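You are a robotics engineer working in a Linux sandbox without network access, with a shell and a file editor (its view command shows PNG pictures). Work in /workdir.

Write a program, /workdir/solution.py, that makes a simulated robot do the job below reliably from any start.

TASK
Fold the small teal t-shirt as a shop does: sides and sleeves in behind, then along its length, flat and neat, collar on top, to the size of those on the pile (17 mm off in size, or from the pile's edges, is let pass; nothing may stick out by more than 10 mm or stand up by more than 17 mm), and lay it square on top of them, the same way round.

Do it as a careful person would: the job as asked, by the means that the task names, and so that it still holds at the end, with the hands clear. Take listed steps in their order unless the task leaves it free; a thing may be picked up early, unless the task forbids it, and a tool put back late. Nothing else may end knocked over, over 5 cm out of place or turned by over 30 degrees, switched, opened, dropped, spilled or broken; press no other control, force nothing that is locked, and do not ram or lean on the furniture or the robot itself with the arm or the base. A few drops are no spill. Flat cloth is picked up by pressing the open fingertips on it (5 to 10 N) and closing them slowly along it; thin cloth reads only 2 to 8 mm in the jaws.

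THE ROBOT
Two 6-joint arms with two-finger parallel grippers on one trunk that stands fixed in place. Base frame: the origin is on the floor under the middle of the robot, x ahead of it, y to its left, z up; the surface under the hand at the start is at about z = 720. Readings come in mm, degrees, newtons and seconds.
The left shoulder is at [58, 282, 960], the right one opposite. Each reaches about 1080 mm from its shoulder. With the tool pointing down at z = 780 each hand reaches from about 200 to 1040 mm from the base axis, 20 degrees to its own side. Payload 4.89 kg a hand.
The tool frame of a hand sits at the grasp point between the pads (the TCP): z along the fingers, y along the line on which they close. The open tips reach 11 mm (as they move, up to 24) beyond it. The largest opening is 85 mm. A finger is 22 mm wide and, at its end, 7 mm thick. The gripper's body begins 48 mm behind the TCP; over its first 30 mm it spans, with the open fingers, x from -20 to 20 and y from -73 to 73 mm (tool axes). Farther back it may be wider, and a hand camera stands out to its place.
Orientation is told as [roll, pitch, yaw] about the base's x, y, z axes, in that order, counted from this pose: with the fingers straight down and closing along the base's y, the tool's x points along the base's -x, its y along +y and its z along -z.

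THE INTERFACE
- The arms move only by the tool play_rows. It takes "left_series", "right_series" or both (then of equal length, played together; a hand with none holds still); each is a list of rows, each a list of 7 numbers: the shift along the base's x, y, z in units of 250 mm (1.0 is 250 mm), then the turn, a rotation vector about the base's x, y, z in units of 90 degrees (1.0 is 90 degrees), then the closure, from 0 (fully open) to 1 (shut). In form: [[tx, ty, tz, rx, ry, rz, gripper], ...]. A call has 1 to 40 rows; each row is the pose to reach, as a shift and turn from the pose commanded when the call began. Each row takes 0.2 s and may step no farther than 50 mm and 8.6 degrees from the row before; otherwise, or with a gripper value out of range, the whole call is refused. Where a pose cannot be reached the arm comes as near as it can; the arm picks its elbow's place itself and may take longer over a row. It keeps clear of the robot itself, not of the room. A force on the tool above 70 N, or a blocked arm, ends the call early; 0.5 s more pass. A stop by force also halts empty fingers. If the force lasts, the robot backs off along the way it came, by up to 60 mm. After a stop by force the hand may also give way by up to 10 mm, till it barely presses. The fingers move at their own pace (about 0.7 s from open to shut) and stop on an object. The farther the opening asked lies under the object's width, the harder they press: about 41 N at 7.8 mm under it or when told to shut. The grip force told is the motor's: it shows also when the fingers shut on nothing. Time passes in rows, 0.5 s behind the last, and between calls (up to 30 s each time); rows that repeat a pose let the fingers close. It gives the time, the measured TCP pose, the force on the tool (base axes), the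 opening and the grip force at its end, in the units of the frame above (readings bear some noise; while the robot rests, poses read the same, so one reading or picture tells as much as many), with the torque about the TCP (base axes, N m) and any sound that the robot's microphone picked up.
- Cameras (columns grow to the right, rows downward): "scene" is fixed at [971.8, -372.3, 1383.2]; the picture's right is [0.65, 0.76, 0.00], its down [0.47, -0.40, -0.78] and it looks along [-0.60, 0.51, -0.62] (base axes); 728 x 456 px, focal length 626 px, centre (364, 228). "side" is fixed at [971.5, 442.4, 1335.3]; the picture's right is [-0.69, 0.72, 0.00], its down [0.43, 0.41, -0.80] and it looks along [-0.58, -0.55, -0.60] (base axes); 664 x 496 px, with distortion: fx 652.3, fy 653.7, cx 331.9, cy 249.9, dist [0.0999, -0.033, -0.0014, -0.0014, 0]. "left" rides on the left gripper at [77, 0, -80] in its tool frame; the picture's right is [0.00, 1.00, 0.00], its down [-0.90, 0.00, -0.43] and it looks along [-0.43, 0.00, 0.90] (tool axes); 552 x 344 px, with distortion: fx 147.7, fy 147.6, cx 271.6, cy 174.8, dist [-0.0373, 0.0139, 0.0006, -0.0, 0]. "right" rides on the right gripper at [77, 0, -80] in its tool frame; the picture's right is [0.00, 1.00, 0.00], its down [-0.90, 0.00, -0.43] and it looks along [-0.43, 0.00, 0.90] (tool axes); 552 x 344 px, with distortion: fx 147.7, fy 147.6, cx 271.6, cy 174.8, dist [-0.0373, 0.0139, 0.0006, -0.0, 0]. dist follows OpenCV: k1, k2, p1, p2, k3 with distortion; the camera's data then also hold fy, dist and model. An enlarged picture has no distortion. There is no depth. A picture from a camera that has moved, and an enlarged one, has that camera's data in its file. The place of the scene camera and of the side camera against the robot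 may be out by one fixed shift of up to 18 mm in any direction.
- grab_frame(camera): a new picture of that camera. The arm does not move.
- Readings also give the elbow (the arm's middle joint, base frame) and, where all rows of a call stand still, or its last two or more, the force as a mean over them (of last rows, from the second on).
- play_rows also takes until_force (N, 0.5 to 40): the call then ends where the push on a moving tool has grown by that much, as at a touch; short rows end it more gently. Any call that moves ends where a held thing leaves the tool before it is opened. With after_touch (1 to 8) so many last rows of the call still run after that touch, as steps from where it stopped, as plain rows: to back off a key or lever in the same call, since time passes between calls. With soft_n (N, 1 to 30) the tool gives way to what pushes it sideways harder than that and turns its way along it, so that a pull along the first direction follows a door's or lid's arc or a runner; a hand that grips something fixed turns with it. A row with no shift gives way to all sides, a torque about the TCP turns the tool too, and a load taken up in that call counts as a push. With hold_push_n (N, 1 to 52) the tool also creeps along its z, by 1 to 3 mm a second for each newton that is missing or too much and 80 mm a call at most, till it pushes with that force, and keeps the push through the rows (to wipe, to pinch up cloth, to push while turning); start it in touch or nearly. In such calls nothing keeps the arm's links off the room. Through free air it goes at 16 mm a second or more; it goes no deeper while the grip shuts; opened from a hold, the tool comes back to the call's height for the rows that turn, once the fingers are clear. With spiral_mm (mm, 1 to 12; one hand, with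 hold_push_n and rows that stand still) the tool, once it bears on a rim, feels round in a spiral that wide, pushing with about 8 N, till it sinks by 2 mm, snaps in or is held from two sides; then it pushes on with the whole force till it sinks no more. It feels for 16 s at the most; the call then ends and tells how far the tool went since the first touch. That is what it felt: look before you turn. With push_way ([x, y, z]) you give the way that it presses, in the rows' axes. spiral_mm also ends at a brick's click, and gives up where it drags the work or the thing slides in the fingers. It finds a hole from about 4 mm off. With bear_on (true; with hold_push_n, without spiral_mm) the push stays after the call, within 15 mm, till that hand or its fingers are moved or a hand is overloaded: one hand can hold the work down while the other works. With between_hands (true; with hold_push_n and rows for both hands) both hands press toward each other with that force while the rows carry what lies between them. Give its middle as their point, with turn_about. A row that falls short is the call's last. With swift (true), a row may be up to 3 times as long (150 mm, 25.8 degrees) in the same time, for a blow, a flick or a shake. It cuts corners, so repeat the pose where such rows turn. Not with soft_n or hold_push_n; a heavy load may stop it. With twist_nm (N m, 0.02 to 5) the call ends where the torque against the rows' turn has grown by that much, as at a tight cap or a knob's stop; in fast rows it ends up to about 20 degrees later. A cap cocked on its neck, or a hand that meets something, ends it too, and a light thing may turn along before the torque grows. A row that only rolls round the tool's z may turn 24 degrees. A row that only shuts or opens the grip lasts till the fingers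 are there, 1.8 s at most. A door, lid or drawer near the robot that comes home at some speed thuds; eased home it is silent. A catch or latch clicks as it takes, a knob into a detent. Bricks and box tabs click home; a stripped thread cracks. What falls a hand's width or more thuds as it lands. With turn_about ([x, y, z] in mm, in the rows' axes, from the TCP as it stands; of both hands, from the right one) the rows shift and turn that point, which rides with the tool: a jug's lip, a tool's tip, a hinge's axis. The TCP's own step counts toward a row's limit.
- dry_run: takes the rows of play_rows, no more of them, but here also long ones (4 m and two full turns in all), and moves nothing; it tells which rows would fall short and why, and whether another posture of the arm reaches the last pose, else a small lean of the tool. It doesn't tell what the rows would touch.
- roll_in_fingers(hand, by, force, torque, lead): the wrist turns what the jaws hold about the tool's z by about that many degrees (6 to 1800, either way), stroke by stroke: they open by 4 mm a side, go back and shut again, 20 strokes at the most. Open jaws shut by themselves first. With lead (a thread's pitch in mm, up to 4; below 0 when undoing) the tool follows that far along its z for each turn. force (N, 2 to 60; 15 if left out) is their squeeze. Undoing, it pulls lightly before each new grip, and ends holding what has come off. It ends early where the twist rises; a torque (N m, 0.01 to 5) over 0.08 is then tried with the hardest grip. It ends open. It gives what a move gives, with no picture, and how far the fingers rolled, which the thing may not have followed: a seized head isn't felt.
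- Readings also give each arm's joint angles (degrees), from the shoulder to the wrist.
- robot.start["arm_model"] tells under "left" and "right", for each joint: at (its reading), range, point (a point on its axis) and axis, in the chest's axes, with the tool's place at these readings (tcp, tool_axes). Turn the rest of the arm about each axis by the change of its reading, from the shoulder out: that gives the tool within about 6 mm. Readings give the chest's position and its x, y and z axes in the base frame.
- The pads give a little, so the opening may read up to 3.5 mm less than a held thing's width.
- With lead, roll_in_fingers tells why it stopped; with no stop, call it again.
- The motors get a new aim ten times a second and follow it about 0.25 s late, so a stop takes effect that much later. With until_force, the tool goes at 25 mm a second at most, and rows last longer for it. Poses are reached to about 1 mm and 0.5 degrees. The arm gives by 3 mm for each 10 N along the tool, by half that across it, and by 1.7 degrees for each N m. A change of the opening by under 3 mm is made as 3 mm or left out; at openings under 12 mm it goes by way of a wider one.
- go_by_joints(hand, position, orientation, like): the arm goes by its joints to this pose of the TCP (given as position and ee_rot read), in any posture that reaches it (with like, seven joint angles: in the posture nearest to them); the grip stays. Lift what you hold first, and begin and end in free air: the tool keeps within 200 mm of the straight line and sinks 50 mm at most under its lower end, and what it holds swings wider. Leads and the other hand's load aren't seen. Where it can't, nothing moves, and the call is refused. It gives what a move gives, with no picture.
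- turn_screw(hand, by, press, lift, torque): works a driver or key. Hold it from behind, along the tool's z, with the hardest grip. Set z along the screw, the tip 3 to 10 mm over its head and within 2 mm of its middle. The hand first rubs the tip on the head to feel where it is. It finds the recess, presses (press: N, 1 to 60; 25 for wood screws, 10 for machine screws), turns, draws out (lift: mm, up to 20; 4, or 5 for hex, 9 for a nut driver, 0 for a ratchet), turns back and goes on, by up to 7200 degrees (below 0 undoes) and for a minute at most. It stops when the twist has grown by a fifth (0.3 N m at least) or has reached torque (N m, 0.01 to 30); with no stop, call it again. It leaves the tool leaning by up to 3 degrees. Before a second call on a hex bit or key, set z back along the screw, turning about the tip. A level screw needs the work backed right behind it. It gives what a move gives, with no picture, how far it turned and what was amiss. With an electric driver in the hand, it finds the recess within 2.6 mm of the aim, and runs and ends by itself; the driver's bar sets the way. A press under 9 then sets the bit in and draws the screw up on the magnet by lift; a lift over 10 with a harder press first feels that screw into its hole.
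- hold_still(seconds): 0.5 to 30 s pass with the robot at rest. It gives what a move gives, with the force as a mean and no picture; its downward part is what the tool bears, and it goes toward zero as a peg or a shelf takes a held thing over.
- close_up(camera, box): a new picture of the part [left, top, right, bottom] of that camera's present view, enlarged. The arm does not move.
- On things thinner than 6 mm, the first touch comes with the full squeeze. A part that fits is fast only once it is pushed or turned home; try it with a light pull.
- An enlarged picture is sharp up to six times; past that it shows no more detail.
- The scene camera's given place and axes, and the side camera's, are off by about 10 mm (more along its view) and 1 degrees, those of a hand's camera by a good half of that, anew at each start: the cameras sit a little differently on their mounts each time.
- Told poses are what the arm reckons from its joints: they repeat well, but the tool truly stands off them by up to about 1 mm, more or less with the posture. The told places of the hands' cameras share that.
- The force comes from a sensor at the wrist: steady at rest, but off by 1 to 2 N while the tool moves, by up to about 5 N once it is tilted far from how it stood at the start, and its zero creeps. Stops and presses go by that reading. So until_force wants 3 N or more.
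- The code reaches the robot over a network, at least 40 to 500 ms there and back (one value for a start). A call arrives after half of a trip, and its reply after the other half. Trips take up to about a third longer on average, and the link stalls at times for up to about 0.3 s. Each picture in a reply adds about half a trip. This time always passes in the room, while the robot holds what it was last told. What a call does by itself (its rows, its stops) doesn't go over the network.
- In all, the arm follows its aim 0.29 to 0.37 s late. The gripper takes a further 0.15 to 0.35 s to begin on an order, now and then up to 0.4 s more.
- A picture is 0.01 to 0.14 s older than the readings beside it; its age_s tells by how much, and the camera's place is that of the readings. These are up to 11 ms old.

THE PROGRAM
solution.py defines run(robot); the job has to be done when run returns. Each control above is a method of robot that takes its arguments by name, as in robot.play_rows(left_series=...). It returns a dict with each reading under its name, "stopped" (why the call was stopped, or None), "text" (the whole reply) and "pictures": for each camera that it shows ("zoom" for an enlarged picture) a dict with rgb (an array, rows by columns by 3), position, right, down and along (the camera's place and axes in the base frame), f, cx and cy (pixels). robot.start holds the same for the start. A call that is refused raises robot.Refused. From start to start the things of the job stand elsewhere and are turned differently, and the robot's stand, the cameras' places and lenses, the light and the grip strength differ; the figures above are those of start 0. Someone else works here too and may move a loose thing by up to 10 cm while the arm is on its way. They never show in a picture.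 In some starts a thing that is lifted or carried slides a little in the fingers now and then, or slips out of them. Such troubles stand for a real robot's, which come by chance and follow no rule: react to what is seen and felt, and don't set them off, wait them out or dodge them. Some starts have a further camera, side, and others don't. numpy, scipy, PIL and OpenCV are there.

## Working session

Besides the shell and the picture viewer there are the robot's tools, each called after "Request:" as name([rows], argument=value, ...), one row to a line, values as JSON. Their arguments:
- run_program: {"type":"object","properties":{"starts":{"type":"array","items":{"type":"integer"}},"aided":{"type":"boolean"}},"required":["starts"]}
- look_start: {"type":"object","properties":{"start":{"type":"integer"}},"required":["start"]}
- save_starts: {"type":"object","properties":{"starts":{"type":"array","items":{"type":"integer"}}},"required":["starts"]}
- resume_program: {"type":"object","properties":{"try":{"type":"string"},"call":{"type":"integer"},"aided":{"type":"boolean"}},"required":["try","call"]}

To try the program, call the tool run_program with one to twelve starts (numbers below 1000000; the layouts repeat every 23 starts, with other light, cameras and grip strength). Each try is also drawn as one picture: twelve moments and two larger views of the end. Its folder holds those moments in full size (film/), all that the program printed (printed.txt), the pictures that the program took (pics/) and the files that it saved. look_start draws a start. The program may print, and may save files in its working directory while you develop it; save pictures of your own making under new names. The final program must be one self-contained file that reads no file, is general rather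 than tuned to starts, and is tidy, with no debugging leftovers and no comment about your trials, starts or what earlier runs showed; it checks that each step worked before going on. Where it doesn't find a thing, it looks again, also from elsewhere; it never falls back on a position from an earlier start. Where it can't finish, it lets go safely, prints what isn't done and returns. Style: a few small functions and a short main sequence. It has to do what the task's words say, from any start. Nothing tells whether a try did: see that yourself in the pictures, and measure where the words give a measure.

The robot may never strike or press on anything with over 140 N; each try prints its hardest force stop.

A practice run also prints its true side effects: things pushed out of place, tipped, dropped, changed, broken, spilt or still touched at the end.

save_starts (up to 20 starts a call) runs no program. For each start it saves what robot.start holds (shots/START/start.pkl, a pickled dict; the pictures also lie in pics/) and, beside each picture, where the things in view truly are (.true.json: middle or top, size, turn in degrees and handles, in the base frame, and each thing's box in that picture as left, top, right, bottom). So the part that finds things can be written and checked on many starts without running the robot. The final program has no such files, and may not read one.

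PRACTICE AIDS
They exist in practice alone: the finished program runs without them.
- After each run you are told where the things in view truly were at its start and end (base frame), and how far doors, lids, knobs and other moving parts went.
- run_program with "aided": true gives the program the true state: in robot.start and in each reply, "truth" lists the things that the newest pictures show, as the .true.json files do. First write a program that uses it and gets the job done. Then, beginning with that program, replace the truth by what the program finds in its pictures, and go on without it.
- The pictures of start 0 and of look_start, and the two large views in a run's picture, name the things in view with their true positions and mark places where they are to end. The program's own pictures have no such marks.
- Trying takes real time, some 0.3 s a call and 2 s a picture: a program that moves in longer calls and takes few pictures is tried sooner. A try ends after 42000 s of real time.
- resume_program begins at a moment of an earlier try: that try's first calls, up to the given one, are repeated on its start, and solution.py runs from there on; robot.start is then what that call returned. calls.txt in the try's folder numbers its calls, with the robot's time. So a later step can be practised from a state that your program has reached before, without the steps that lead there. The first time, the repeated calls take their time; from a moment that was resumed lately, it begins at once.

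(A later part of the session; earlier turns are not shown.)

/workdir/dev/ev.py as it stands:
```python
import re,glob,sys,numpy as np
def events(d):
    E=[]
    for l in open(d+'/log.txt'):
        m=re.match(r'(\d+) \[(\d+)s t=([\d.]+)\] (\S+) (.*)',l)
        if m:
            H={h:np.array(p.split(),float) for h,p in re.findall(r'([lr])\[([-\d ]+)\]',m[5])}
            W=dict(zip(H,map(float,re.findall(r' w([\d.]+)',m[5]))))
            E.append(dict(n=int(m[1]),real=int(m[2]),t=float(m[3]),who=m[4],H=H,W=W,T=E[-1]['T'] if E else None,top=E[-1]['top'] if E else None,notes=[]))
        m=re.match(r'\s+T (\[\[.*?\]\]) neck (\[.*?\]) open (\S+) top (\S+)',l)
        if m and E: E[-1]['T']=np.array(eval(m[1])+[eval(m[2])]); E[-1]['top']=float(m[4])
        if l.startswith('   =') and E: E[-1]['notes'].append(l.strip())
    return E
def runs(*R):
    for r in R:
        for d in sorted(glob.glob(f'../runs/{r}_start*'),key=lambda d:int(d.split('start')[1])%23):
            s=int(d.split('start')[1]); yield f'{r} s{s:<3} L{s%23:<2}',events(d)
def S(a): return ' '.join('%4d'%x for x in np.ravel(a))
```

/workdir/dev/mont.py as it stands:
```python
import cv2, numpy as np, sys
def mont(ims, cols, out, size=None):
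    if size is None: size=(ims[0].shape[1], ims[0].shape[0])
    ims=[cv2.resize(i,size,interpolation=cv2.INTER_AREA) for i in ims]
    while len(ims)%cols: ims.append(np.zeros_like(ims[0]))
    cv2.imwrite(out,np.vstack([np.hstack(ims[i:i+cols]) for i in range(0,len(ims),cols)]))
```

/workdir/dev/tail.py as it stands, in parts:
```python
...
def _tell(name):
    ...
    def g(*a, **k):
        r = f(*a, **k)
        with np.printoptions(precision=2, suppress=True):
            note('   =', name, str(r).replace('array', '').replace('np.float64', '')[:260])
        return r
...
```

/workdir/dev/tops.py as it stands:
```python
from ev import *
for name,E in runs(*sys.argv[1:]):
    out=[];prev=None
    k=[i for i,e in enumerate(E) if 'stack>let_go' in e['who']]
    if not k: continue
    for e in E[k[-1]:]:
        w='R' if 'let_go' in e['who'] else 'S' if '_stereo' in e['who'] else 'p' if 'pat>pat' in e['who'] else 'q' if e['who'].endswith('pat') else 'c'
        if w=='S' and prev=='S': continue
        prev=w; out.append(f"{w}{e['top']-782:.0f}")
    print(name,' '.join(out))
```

```bash
cd /workdir/dev; python3 end.py 032; python3 tops.py 032; grep -H "PRINT\|Traceback\|would meet\|= hold\|= strip" ../runs/032_*/log.txt | cut -c9-220 | sed 's/np.float64//g; s/array//g'
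```

```text
s989 size 230 x 181 | near  -2 far   2 left   4 right -12 | L [-12  -4   0   2   6] R [-12 -12 -12 -14 -18] shoulders 106 111 hem (95 34)(93 -2) neck (106 17) top 29
s993 size 230 x 178 | near  -2 far   4 left -10 right  -0 | L [-12 -12 -12 -14 -16] R [-8 -8 -4  0  0] shoulders 112 106 hem (111 48)(88 -25) neck (113 -10) top 34
s999 size 237 x 196 | near -14 far  22 left  -2 right   8 | L [  0  -2  -4  -8 -10] R [-54 -22 -10 -14  10] shoulders 104 134 hem (105 63)(41 -13) neck (101 -17) top 41
s1004 size 235 x 182 | near  -2 far   8 left  -0 right  -6 | L [-14  -8  -2   0   0] R [ -4  -6  -8 -10  -8] shoulders 113 114 hem (89 32)(99 -36) neck (112 15) top 32
s1008 size 255 x 181 | near   0 far  26 left  -8 right  -0 | L [-26 -12 -16 -14  -8] R [-10  -6  -6  -2   0] shoulders 115 119 hem (66 -5)(77 -22) neck (113 0) top 43
s1010 size 234 x 168 | near   0 far   4 left -12 right  -8 | L [-14 -14 -12 -14 -14] R [-14 -12 -12 -10  -8] shoulders 111 112 hem (77 26)(85 -4) neck (122 -2) top 32
1022 no end ['PRINT Beginning anew: the length fold did not hold', 'PRINT Not done: the teal shirt is nowhere to be seen']
s1044 size 227 x 184 | near  -8 far   6 left  10 right -16 | L [-2  0  4 10 10] R [-14 -14 -18 -20 -20] shoulders 115 116 hem (98 48)(74 -10) neck (116 21) top 30
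s1045 size 231 x 181 | near  -2 far   5 left  -4 right  -4 | L [-6 -6 -2 -4 -4] R [-8 -4 -6 -8 -4] shoulders 114 109 hem (84 32)(76 -14) neck (118 11) top 33
s1048 size 229 x 185 | near -10 far  10 left -10 right   6 | L [-32 -14 -16 -14 -12] R [-8 -2  0  6  8] shoulders 123 118 hem (78 38)(69 -49) neck (123 -25) top 32
s1076 size 224 x 182 | near  -8 far   2 left  -2 right  -4 | L [-8 -8 -2 -2 -4] R [-10  -4  -6  -8 -12] shoulders  98 109 hem (101 42)(97 -9) neck (101 26) top 33
s1099 size 226 x 175 | near  -4 far   2 left  -4 right -10 | L [-14 -10 -12  -4  -4] R [-16 -12 -10  -8  -8] shoulders 108 107 hem (84 7)(81 -17) neck (116 5) top 31
032 s989 L0  R38 p38 p37 p37 p33 p33 p33 p33 p29 q29 c29 c29
032 s993 L4  R47 p47 p47 p47 p41 p41 p41 p41 p34 q34 c34 c34
032 s1044 L9  R37 p37 p36 p36 p36 p36 p36 p36 p36 p30 q30 c30 c30
032 s999 L10 R51 p51 p50 p50 p45 p45 p45 p45 p41 q41 c41 c41
032 s1045 L10 R50 p50 p47 p47 p44 p44 p44 p44 p33 q33 c33 c33
032 s1048 L13 R41 p41 p38 p38 p34 p34 p34 p34 p32 q32 c32 c32
032 s1004 L15 R37 p37 p35 p35 p34 p34 p34 p34 p34 p32 q32 c32 c32
032 s1099 L18 R46 p46 p42 p42 p42 p42 p36 p36 p31 q31 c31 c31
032 s1076 L18 R41 p41 p40 p40 p33 p33 p33 p33 p33 q33 c33 c33
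032 s1008 L19 R52 p52 p46 p46 p43 p43 p44 p44 p43 q43 c43 c43
032 s1010 L21 R40 p40 p39 p39 p37 p37 p35 p35 p32 q32 c32 c32
032_start1004/log.txt:   = strip Box(centre=([221.,  -1.]), axis=([-1., -0.]), length=(441.0), width=(168.0))
032_start1004/log.txt:   = hold left 0 [20, 20, 20, 25, 35, 45, 45] 0
032_start1008/log.txt:   = strip Box(centre=([275.483,  -5.962]), axis=([-0.997,  0.074]), length=(443.4056847202143), width=(172.5699243325139))
032_start1008/log.txt:   = hold right 0 [20, 20, 20, 25, 35, 45, 45] 0
032_start1008/log.txt:PRINT Not done: the shirt lies on the pile, but is off the pile's size or edges
032_start1010/log.txt:   = strip Box(centre=([275.,  -4.]), axis=([-1., -0.]), length=(437.0), width=(162.0))
032_start1010/log.txt:   = hold right 0 [20, 20, 20, 25, 35, 45, 45] 0
032_start1010/log.txt:PRINT Not done: the shirt lies on the pile, but is off the pile's size or edges
032_start1022/log.txt:   = strip Box(centre=([111.132,  -8.292]), axis=([-1.   ,  0.016]), length=(439.0), width=(174.04206717797248))
032_start1022/log.txt:PRINT Beginning anew: the length fold did not hold
032_start1022/log.txt:PRINT Not done: the teal shirt is nowhere to be seen
032_start1044/log.txt:   = strip Box(centre=([ 185.59 , -104.139]), axis=([-1.   ,  0.029]), length=(439.0), width=(170.2189546091535))
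032_start1044/log.txt:   = hold left -4 [39, 56, 49, 26, 35, 45, 45] 0
032_start1045/log.txt:   = strip Box(centre=([224.,  -6.]), axis=([-1., -0.]), length=(447.0), width=(176.0))
032_start1045/log.txt:   = hold right 0 [20, 20, 20, 25, 35, 21, 16] 0
032_start1048/log.txt:   = strip Box(centre=([187.124, -91.356]), axis=([-1.   ,  0.021]), length=(439.0), width=(170.13312201365315))
032_start1048/log.txt:   = hold right 0 [20, 20, 20, 25, 22, 12, 7] 0
032_start1076/log.txt:   = strip Box(centre=([201.785,  43.901]), axis=([-0.72 , -0.694]), length=(439.65155190431517), width=(173.2175604664114))
032_start1076/log.txt:   = hold right 0 [20, 20, 20, 25, 17, 2, -3] 0
032_start1099/log.txt:   = strip Box(centre=([211.398,  -5.616]), axis=([-0.999,  0.048]), length=(446.128964432183), width=(168.28966651347633))
032_start1099/log.txt:   = hold right 0 [20, 20, 20, 25, 18, 2, -3] 0
032_start989/log.txt:   = strip Box(centre=([243.,   0.]), axis=([-1., -0.]), length=(445.0), width=(168.0))
032_start989/log.txt:   = hold right 0 [20, 20, 20, 25, 35, 45, 45] 0
032_start993/log.txt:   = strip Box(centre=([232., -15.]), axis=([-1., -0.]), length=(439.0), width=(164.0))
032_start993/log.txt:   = hold right 0 [20, 20, 20, 25, 35, 45, 45] 0
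032_start999/log.txt:   = strip Box(centre=([198.199,  42.909]), axis=([-0.689, -0.725]), length=(445.5013395098674), width=(184.5539319630673))
032_start999/log.txt:   = hold right 0 [20, 20, 20, 25, 35, 22, 16] 0
032_start999/log.txt:PRINT Not done: the shirt lies on the pile, but is off the pile's size or edges
```

View /workdir/dev/v.png

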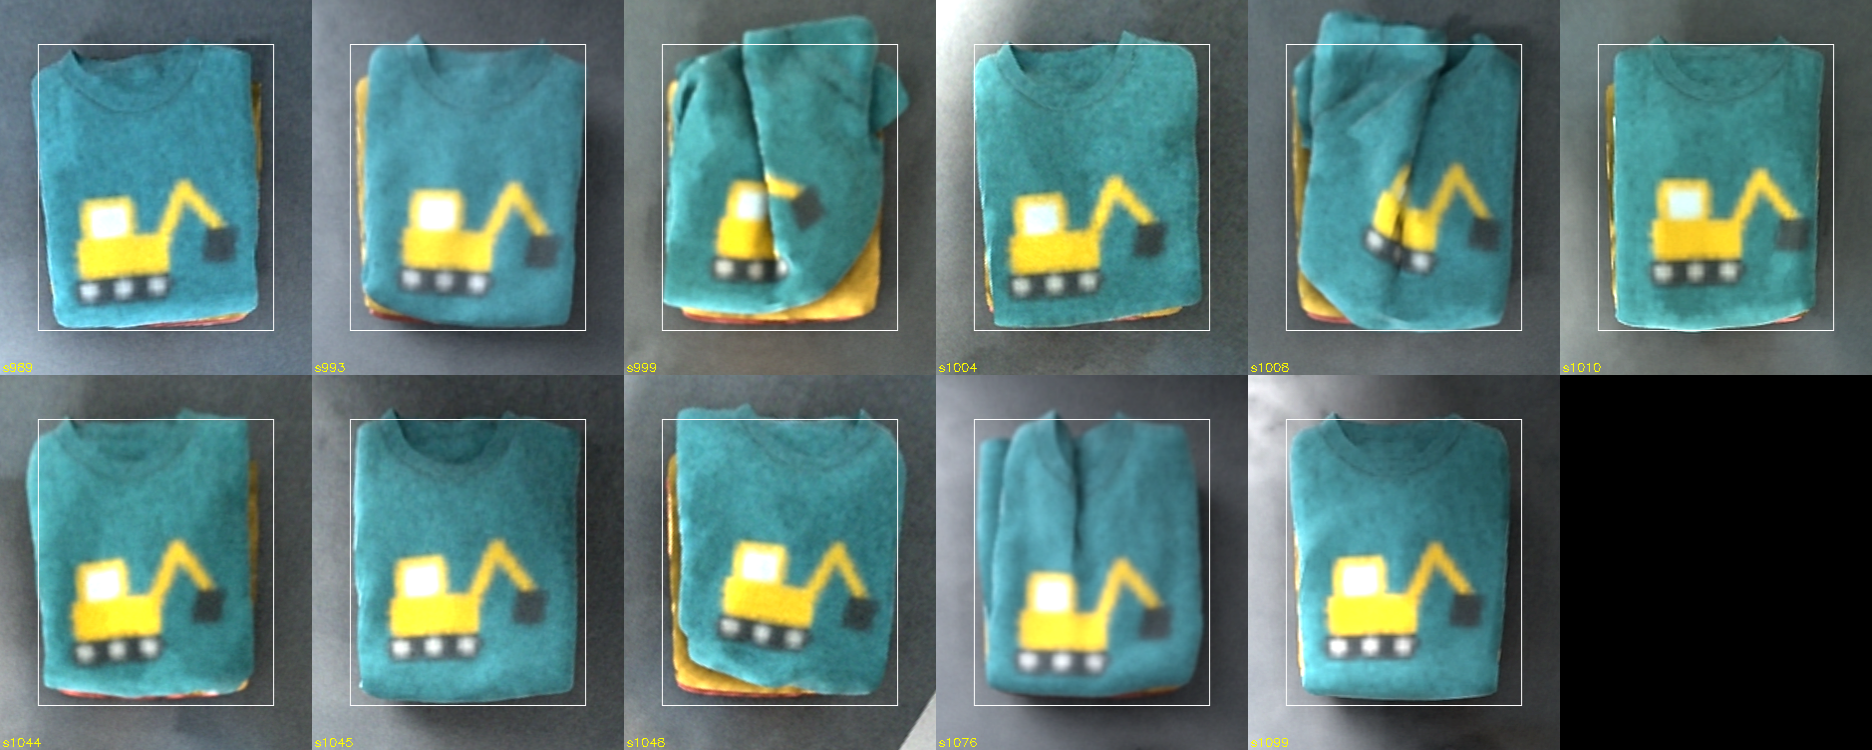

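```bash
cd /workdir/dev; cat lk.py | head -40; python3 fin.py 032; for s in 999 1022 1045; do echo == $s; grep -A3 "draw_on\|lies_" ../runs/032_start$s/log.txt | cut -c1-170 | sed 's/\[[0-9]*s t=[0-9.]*\]//' | head -32; done
```

```text
import sys,re,glob,json,os
from p_base import *
from vis import load
from mont import mont
import pickle
def arms_of(d):
    L=open(d+'/log.txt').read(); o,ang,m=json.loads(re.findall(r'FRAME (.*)',L)[-1])
    a=Arms.__new__(Arms); a.origin=np.array(o); a.turn=Rotation.from_euler('z',ang,degrees=True); a.mount={h:np.array(v) for h,v in m.items()}
    return a,L
def pics(d,pat='look>view_from'):
    a,L=arms_of(d); Z=sorted(glob.glob(d+'/pics/*_zoom.png')); C=re.findall(r'^(\d+) close_up (\w+) (.*)$',L,re.M)
    Z=Z[len(Z)-len(C):]
    return a,[(int(n),who,f,h) for (n,h,who),f in zip(C,Z) if re.search(pat,who)]
def tile(a,f,h,centre=(220,0),half=(300,300),res=2,z=6,label='',step=100):
    rgb,grid=top_view(a,dict(load(f),hand=h),z,centre,half,res); g=rgb[is_teal(rgb)]
    im=np.clip(rgb*(150/np.percentile(g[:,1],70) if len(g)>50 else 1),0,255).astype(np.uint8)
    if step:
        im[np.abs((grid[:,0,0]+res/2)%step)<res,::6]=255; im[::6,np.abs((grid[0,:,1]+res/2)%step)<res]=255
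    im=im[::-1,::-1,::-1].copy(); cv2.putText(im,label,(2,im.shape[0]-4),0,.4,(0,255,255)); return im
if __name__=='__main__':
    run=sys.argv[1]; idx=[int(i) for i in sys.argv[2].split(',')]; res=float(sys.argv[3]); cols=int(sys.argv[4]); S=sys.argv[5:] or sorted([d.split('start')[1] for d in glob.glob(f'../runs/{run}_start*')],key=int)
    ims=[]
    for s in S:
        a,P=pics(f'../runs/{run}_start{s}')
        for i in idx:
            ims.append(tile(a,P[i][2],P[i][3],res=res,label=f's{s} #{P[i][0]}') if -len(P)<=i<len(P) else np.zeros((10,10,3),np.uint8))
    mont(ims,cols,'v.png',(int(600/res),)*2)
== 999
64  fold>spread>draw_on>draw_on>approach l[250 385 300 0 33 8] F[-0.5 -0.8 -0.3] w85.2 r[286 0 82 0 0 0] F[-0.4 -0.6 -0.2] w85.2  
      T [[337, 157, 2], [320, -162, 10], [-7, -174, -43], [-12, 215, -3]] neck [-13, 14, -91] open 0.79 top 741.0
65  spread>draw_on>draw_on>touch_down r[286 0 1 0 0 0] F[0.1 -0.3 0.2] w85.2  
66  spread>draw_on>draw_on>touch_down r[286 0 -1 0 0 0] F[-0.2 -0.1 0.1] w85.2  
67  spread>draw_on>draw_on>touch_down r[286 0 -2 0 0 0] F[0.3 -0.3 0.2] w85.2  
68  spread>draw_on>draw_on>touch_down r[286 0 -3 0 0 0] F[0.1 -0.3 0.0] w85.2  
   = touch_down {'right': 0.2}
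69  fold>spread>draw_on>draw_on r[405 0 57 0 0 0] F[0.0 0.0 -0.7] w85.2  
70  fold>spread>look>view_from>approach l[250 385 300 0 33 8] F[-1.0 -1.5 -0.8] w85.2 r[230 0 385 0 0 0] F[-0.3 -0.1 -0.6] w85.2  
71 close_up right fold>spread>look>view_from
   = lies_flat True
   = lies_smooth False
   = hem_corners {'left': ([336., 156.]), 'right': ([ 324., -160.])}
72  fold>spread>look>view_from>approach l[250 385 300 0 33 8] F[-1.1 -1.5 -0.8] w85.2 r[230 0 385 0 0 0] F[-0.1 -0.4 -0.5] w85.2  
73 close_up right fold>spread>look>view_from
   = lies_flat True
   = lies_smooth False
   = hem_corners {'left': ([336., 156.]), 'right': ([ 324., -160.])}
74  fold>spread>look>view_from>approach l[250 385 300 0 33 8] F[-0.8 -1.1 -0.8] w85.2 r[230 0 385 0 0 0] F[-0.1 -0.3 -0.7] w85.2  
75 close_up right fold>spread>look>view_from
   = lies_flat True
   = lies_smooth False
   = body Box(centre=array([114.784,   7.672]), axis=array([-0.998,  0.06 ]), length=np.float64(439.0), width=np.float64(322.73977656441525)) left 86.3
76  fold_side>fold_side>fold_edge>pinch>approach l[250 385 301 0 33 8] F[-0.7 -1.0 -0.3] w85.2 r[289 156 109 -3 0 -2] F[-0.1 -0.1 0.1] w31.5  
77 close_up right fold_side>fold_edge>pinch>seen_closely
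== 1022
64  fold>spread>draw_on>draw_on>approach l[250 386 300 0 34 8] F[0.9 -1.4 -0.6] w85.0 r[284 0 82 0 0 0] F[-0.2 -0.8 0.3] w85.0  
      T [[335, 151, 3], [321, -161, 10], [-18, -204, -29], [-15, 220, -4]] neck [-20, 1, -89] open 0.8 top 735.0
65  spread>draw_on>draw_on>touch_down r[284 -1 2 0 0 0] F[0.3 0.3 0.5] w85.0  
66  spread>draw_on>draw_on>touch_down r[284 0 1 0 0 0] F[0.2 0.2 0.7] w85.0  
67  spread>draw_on>draw_on>touch_down r[284 -1 -1 0 0 0] F[0.5 0.5 0.4] w85.0  
68  spread>draw_on>draw_on>touch_down r[284 0 -2 0 0 0] F[0.1 0.0 0.2] w85.0  
      T [[335, 151, 3], [321, -161, 10], [-18, -204, -29], [-15, 220, -4]] neck [-19, 0, -89] open 0.8 top 735.0
   = touch_down {'right': -0.09999999999999998}
69  fold>spread>draw_on>draw_on r[404 -1 57 0 0 0] F[0.1 0.2 -0.1] w85.0  
70  fold>spread>look>view_from>approach l[250 386 300 0 34 8] F[0.4 -1.3 -0.5] w85.0 r[229 0 386 0 0 0] F[0.3 0.4 0.2] w85.0  
71 close_up right fold>spread>look>view_from
   = lies_flat True
   = lies_smooth False
   = hem_corners {'left': ([334., 146.]), 'right': ([ 322., -164.])}
72  fold>spread>look>view_from>approach l[250 386 300 0 34 8] F[0.8 -1.4 -0.2] w85.0 r[229 0 386 0 0 0] F[0.1 0.3 0.8] w85.0  
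73 close_up right fold>spread>look>view_from
   = lies_flat True
   = lies_smooth False
   = hem_corners {'left': ([334., 148.]), 'right': ([ 322., -164.])}
74  fold>spread>look>view_from>approach l[250 386 300 0 34 8] F[0.7 -1.3 -0.4] w85.0 r[229 0 386 0 0 0] F[0.3 0.2 0.4] w85.0  
75 close_up right fold>spread>look>view_from
   = lies_flat True
   = lies_smooth False
   = body Box(centre=array([113.305,  -3.986]), axis=array([-1.  ,  0.02]), length=np.float64(439.0), width=np.float64(324.1369349970222)) left 83.5
76  fold_side>fold_side>fold_edge>pinch>approach l[250 386 300 0 34 8] F[0.2 -1.3 -0.4] w85.0 r[281 150 110 -1 0 -2] F[-0.7 -0.3 1.0] w32.5  
77 close_up right fold_side>fold_edge>pinch>seen_closely
== 1045
64  fold>spread>draw_on>pinch>approach l[249 385 301 0 32 8] F[-1.7 -0.7 -1.0] w85.1 r[326 0 110 90 -5 0] F[-0.6 -1.0 0.1] w31.5  
65 close_up right spread>draw_on>pinch>seen_closely
   = seen_closely Grip(edge=([338.,   0.]), outward=([1., 0.]), yaw=90, lean=([0., 0.]))
66  spread>draw_on>pinch>touch_down r[334 0 1 90 -5 0] F[-1.0 -0.2 4.0] w31.5  
   = touch_down {'right': 3.9}
67  fold>spread>draw_on>pinch r[334 0 17 90 -5 0] F[-0.4 -0.3 0.0] w1.9  
      T [[352, 150, 2], [354, -154, 7], [0, -227, 13], [4, 223, 13]] neck [-12, -7, -71] open 0.86 top 750.0
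68  fold>spread>draw_on r[430 0 8 90 -15 0] F[-1.0 0.3 0.2] w1.9  
      T [[439, 150, 2], [447, -153, 7], [99, -236, 14], [96, 216, 16]] neck [16, -16, 2] open 0.94 top 744.0
69  fold>spread>draw_on>let_go r[464 0 108 90 -15 0] F[-1.2 -0.1 -0.2] w31.9  
      T [[439, 150, 2], [448, -154, 7], [99, -236, 14], [96, 216, 16]] neck [16, -16, 2] open 0.95 top 744.0
70  fold>spread>look>view_from>approach l[250 385 301 0 32 8] F[-1.5 0.5 -0.4] w85.1 r[230 1 385 0 0 0] F[-0.2 -0.5 -0.8] w85.1  
71 close_up right fold>spread>look>view_from
   = lies_flat True
   = lies_smooth True
   = body Box(centre=array([223.766,  -9.981]), axis=array([-0.999, -0.045]), length=np.float64(444.6770845531501), width=np.float64(316.14565607694703)) left 85.4
72  fold_side>fold_side>fold_edge>pinch>approach l[250 385 301 0 32 8] F[-1.5 -0.1 -0.4] w85.1 r[384 150 110 3 0 -2] F[-0.8 0.3 0.8] w31.5  
73 close_up right fold_side>fold_edge>pinch>seen_closely
```

View /workdir/dev/v.png

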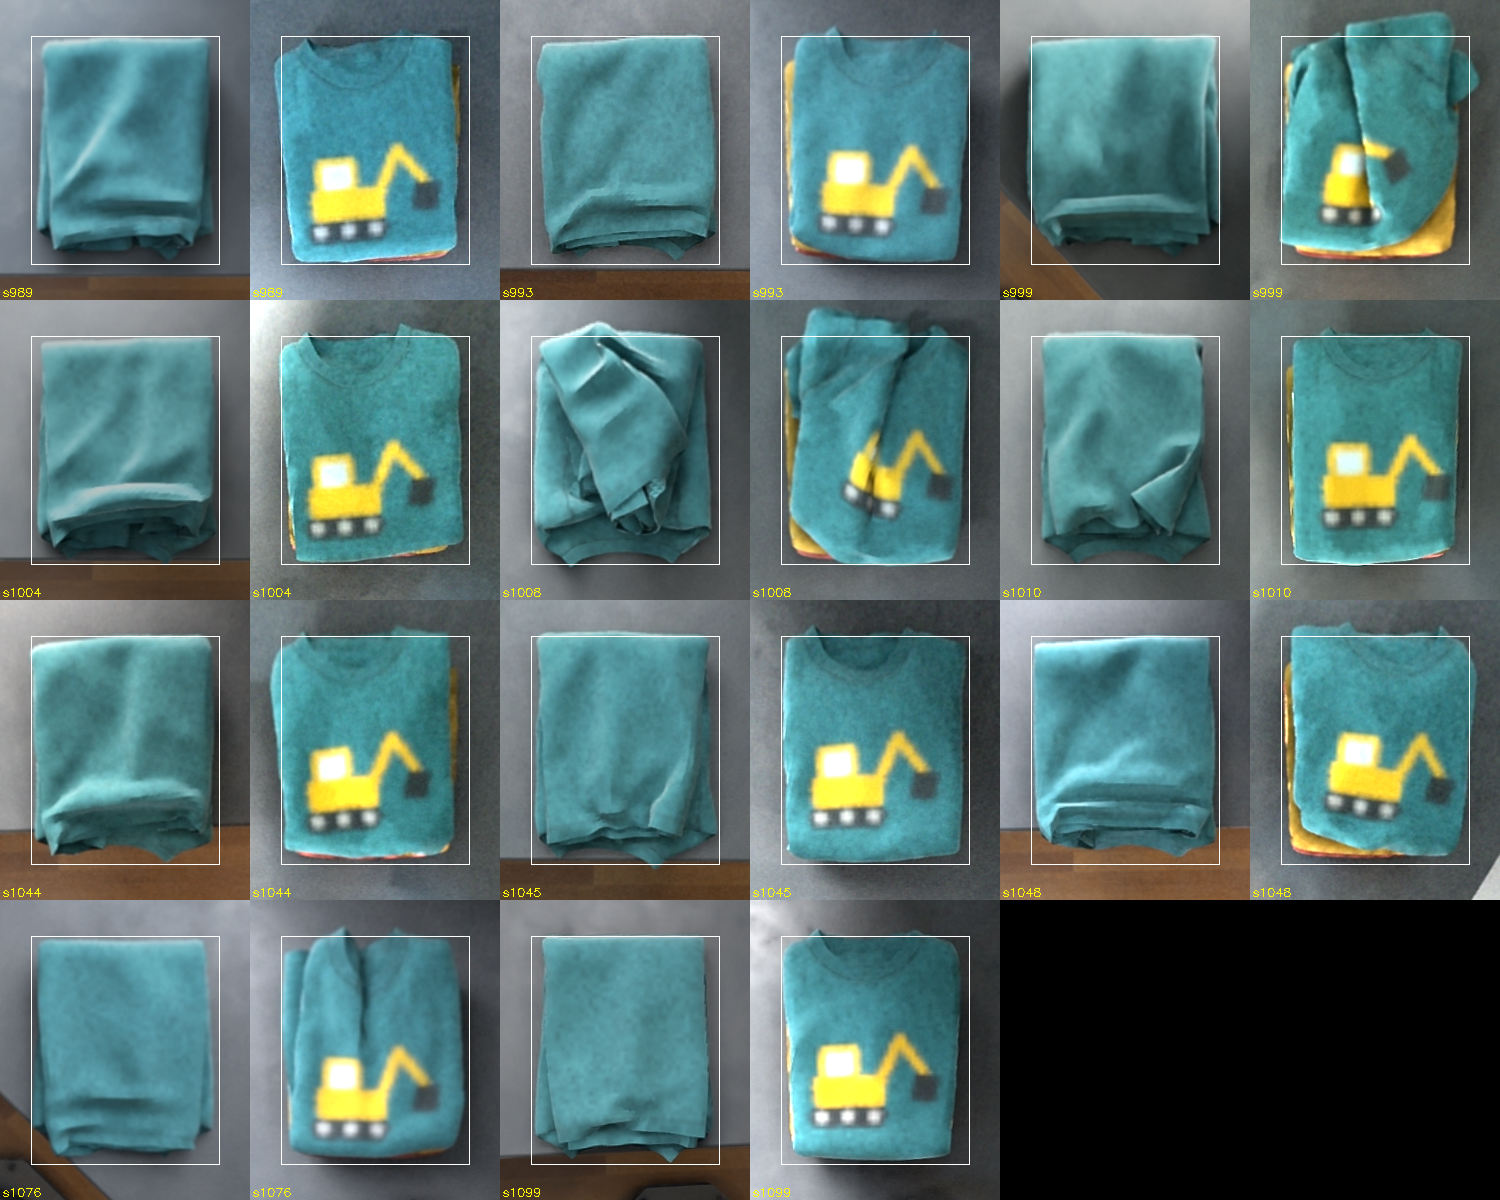

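```bash
cd /workdir; ls; ls dev; ls runs | tail -30
```

```text
__pycache__
dev
pics
runs
shots
solution.py
start0
arm.py
cal.py
cal2.py
chain.py
cmpm.py
col.pkl
col.py
cr.py
ct.py
cut.py
e1.py
e2.py
e3.py
e4.py
end.py
ev.py
exp.py
fin.py
fl.py
fl2.py
ft.py
fv.py
geo.py
gw.py
hc.py
hc2.py
hc3.py
hc4.py
hm.py
hp.py
lay.py
lf.py
lg.sh
lgo.py
lib0.py
lib1.py
lib2.py
lk.py
m1.py
m2.py
m3.py
m4.py
m5.py
m6.py
m7.py
m_left0.png
m_left1.png
m_right0.png
m_right1.png
m_scene0.png
m_scene1.png
mk.py
mk.sh
mock.py
mock2.py
mockall.sh
mont.py
oh.py
ov.py
ov2.py
ov3.py
p_act.py
p_act_014.py
p_act_016.py
p_act_017.py
p_act_018.py
p_act_019.py
p_act_020.py
p_act_022.py
p_act_023.py
p_act_024.py
p_act_025.py
p_act_026.py
p_act_027.py
p_act_028.py
p_act_029.py
p_act_031.py
p_base.py
p_base_016.py
p_base_017.py
p_base_018.py
p_base_019.py
p_base_020.py
p_base_022.py
p_base_023.py
p_base_024.py
p_base_025.py
p_base_026.py
p_base_027.py
p_base_028.py
p_base_029.py
p_base_031.py
ph.py
pk.py
pk2.py
pl.py
po.py
pr.py
q.py
r2.py
r3.py
r4.py
r5.py
rm.py
rs.py
seq.py
seq2.py
sh.py
sk.py
sl.py
sq.py
sq2.py
st.py
stg.py
strips.py
sv.py
sw.py
t1.py
t2.py
t3.py
t4.py
t5.py
t6.py
t7.py
tail.py
tail_018.py
tail_019.py
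tail_020.py
tail_022.py
tail_023.py
tail_024.py
tail_025.py
tail_026.py
tail_028.py
tail_029.py
tail_031.py
tb.py
tb2.py
th.py
tops.py
tp.py
tr.py
v.png
v1.png
v2.png
variants.py
vis.py
x0.py
z.py
028_start174
028_start225
028_start248
028_start271
028_start95
028_start99
030_start1000
030_start1002
030_start1003
030_start1007
030_start1009
030_start1021
030_start1025
030_start1030
030_start1053
030_start992
030_start996
030_start998
032_start1004
032_start1008
032_start1010
032_start1022
032_start1044
032_start1045
032_start1048
032_start1076
032_start1099
032_start989
032_start993
032_start999
```

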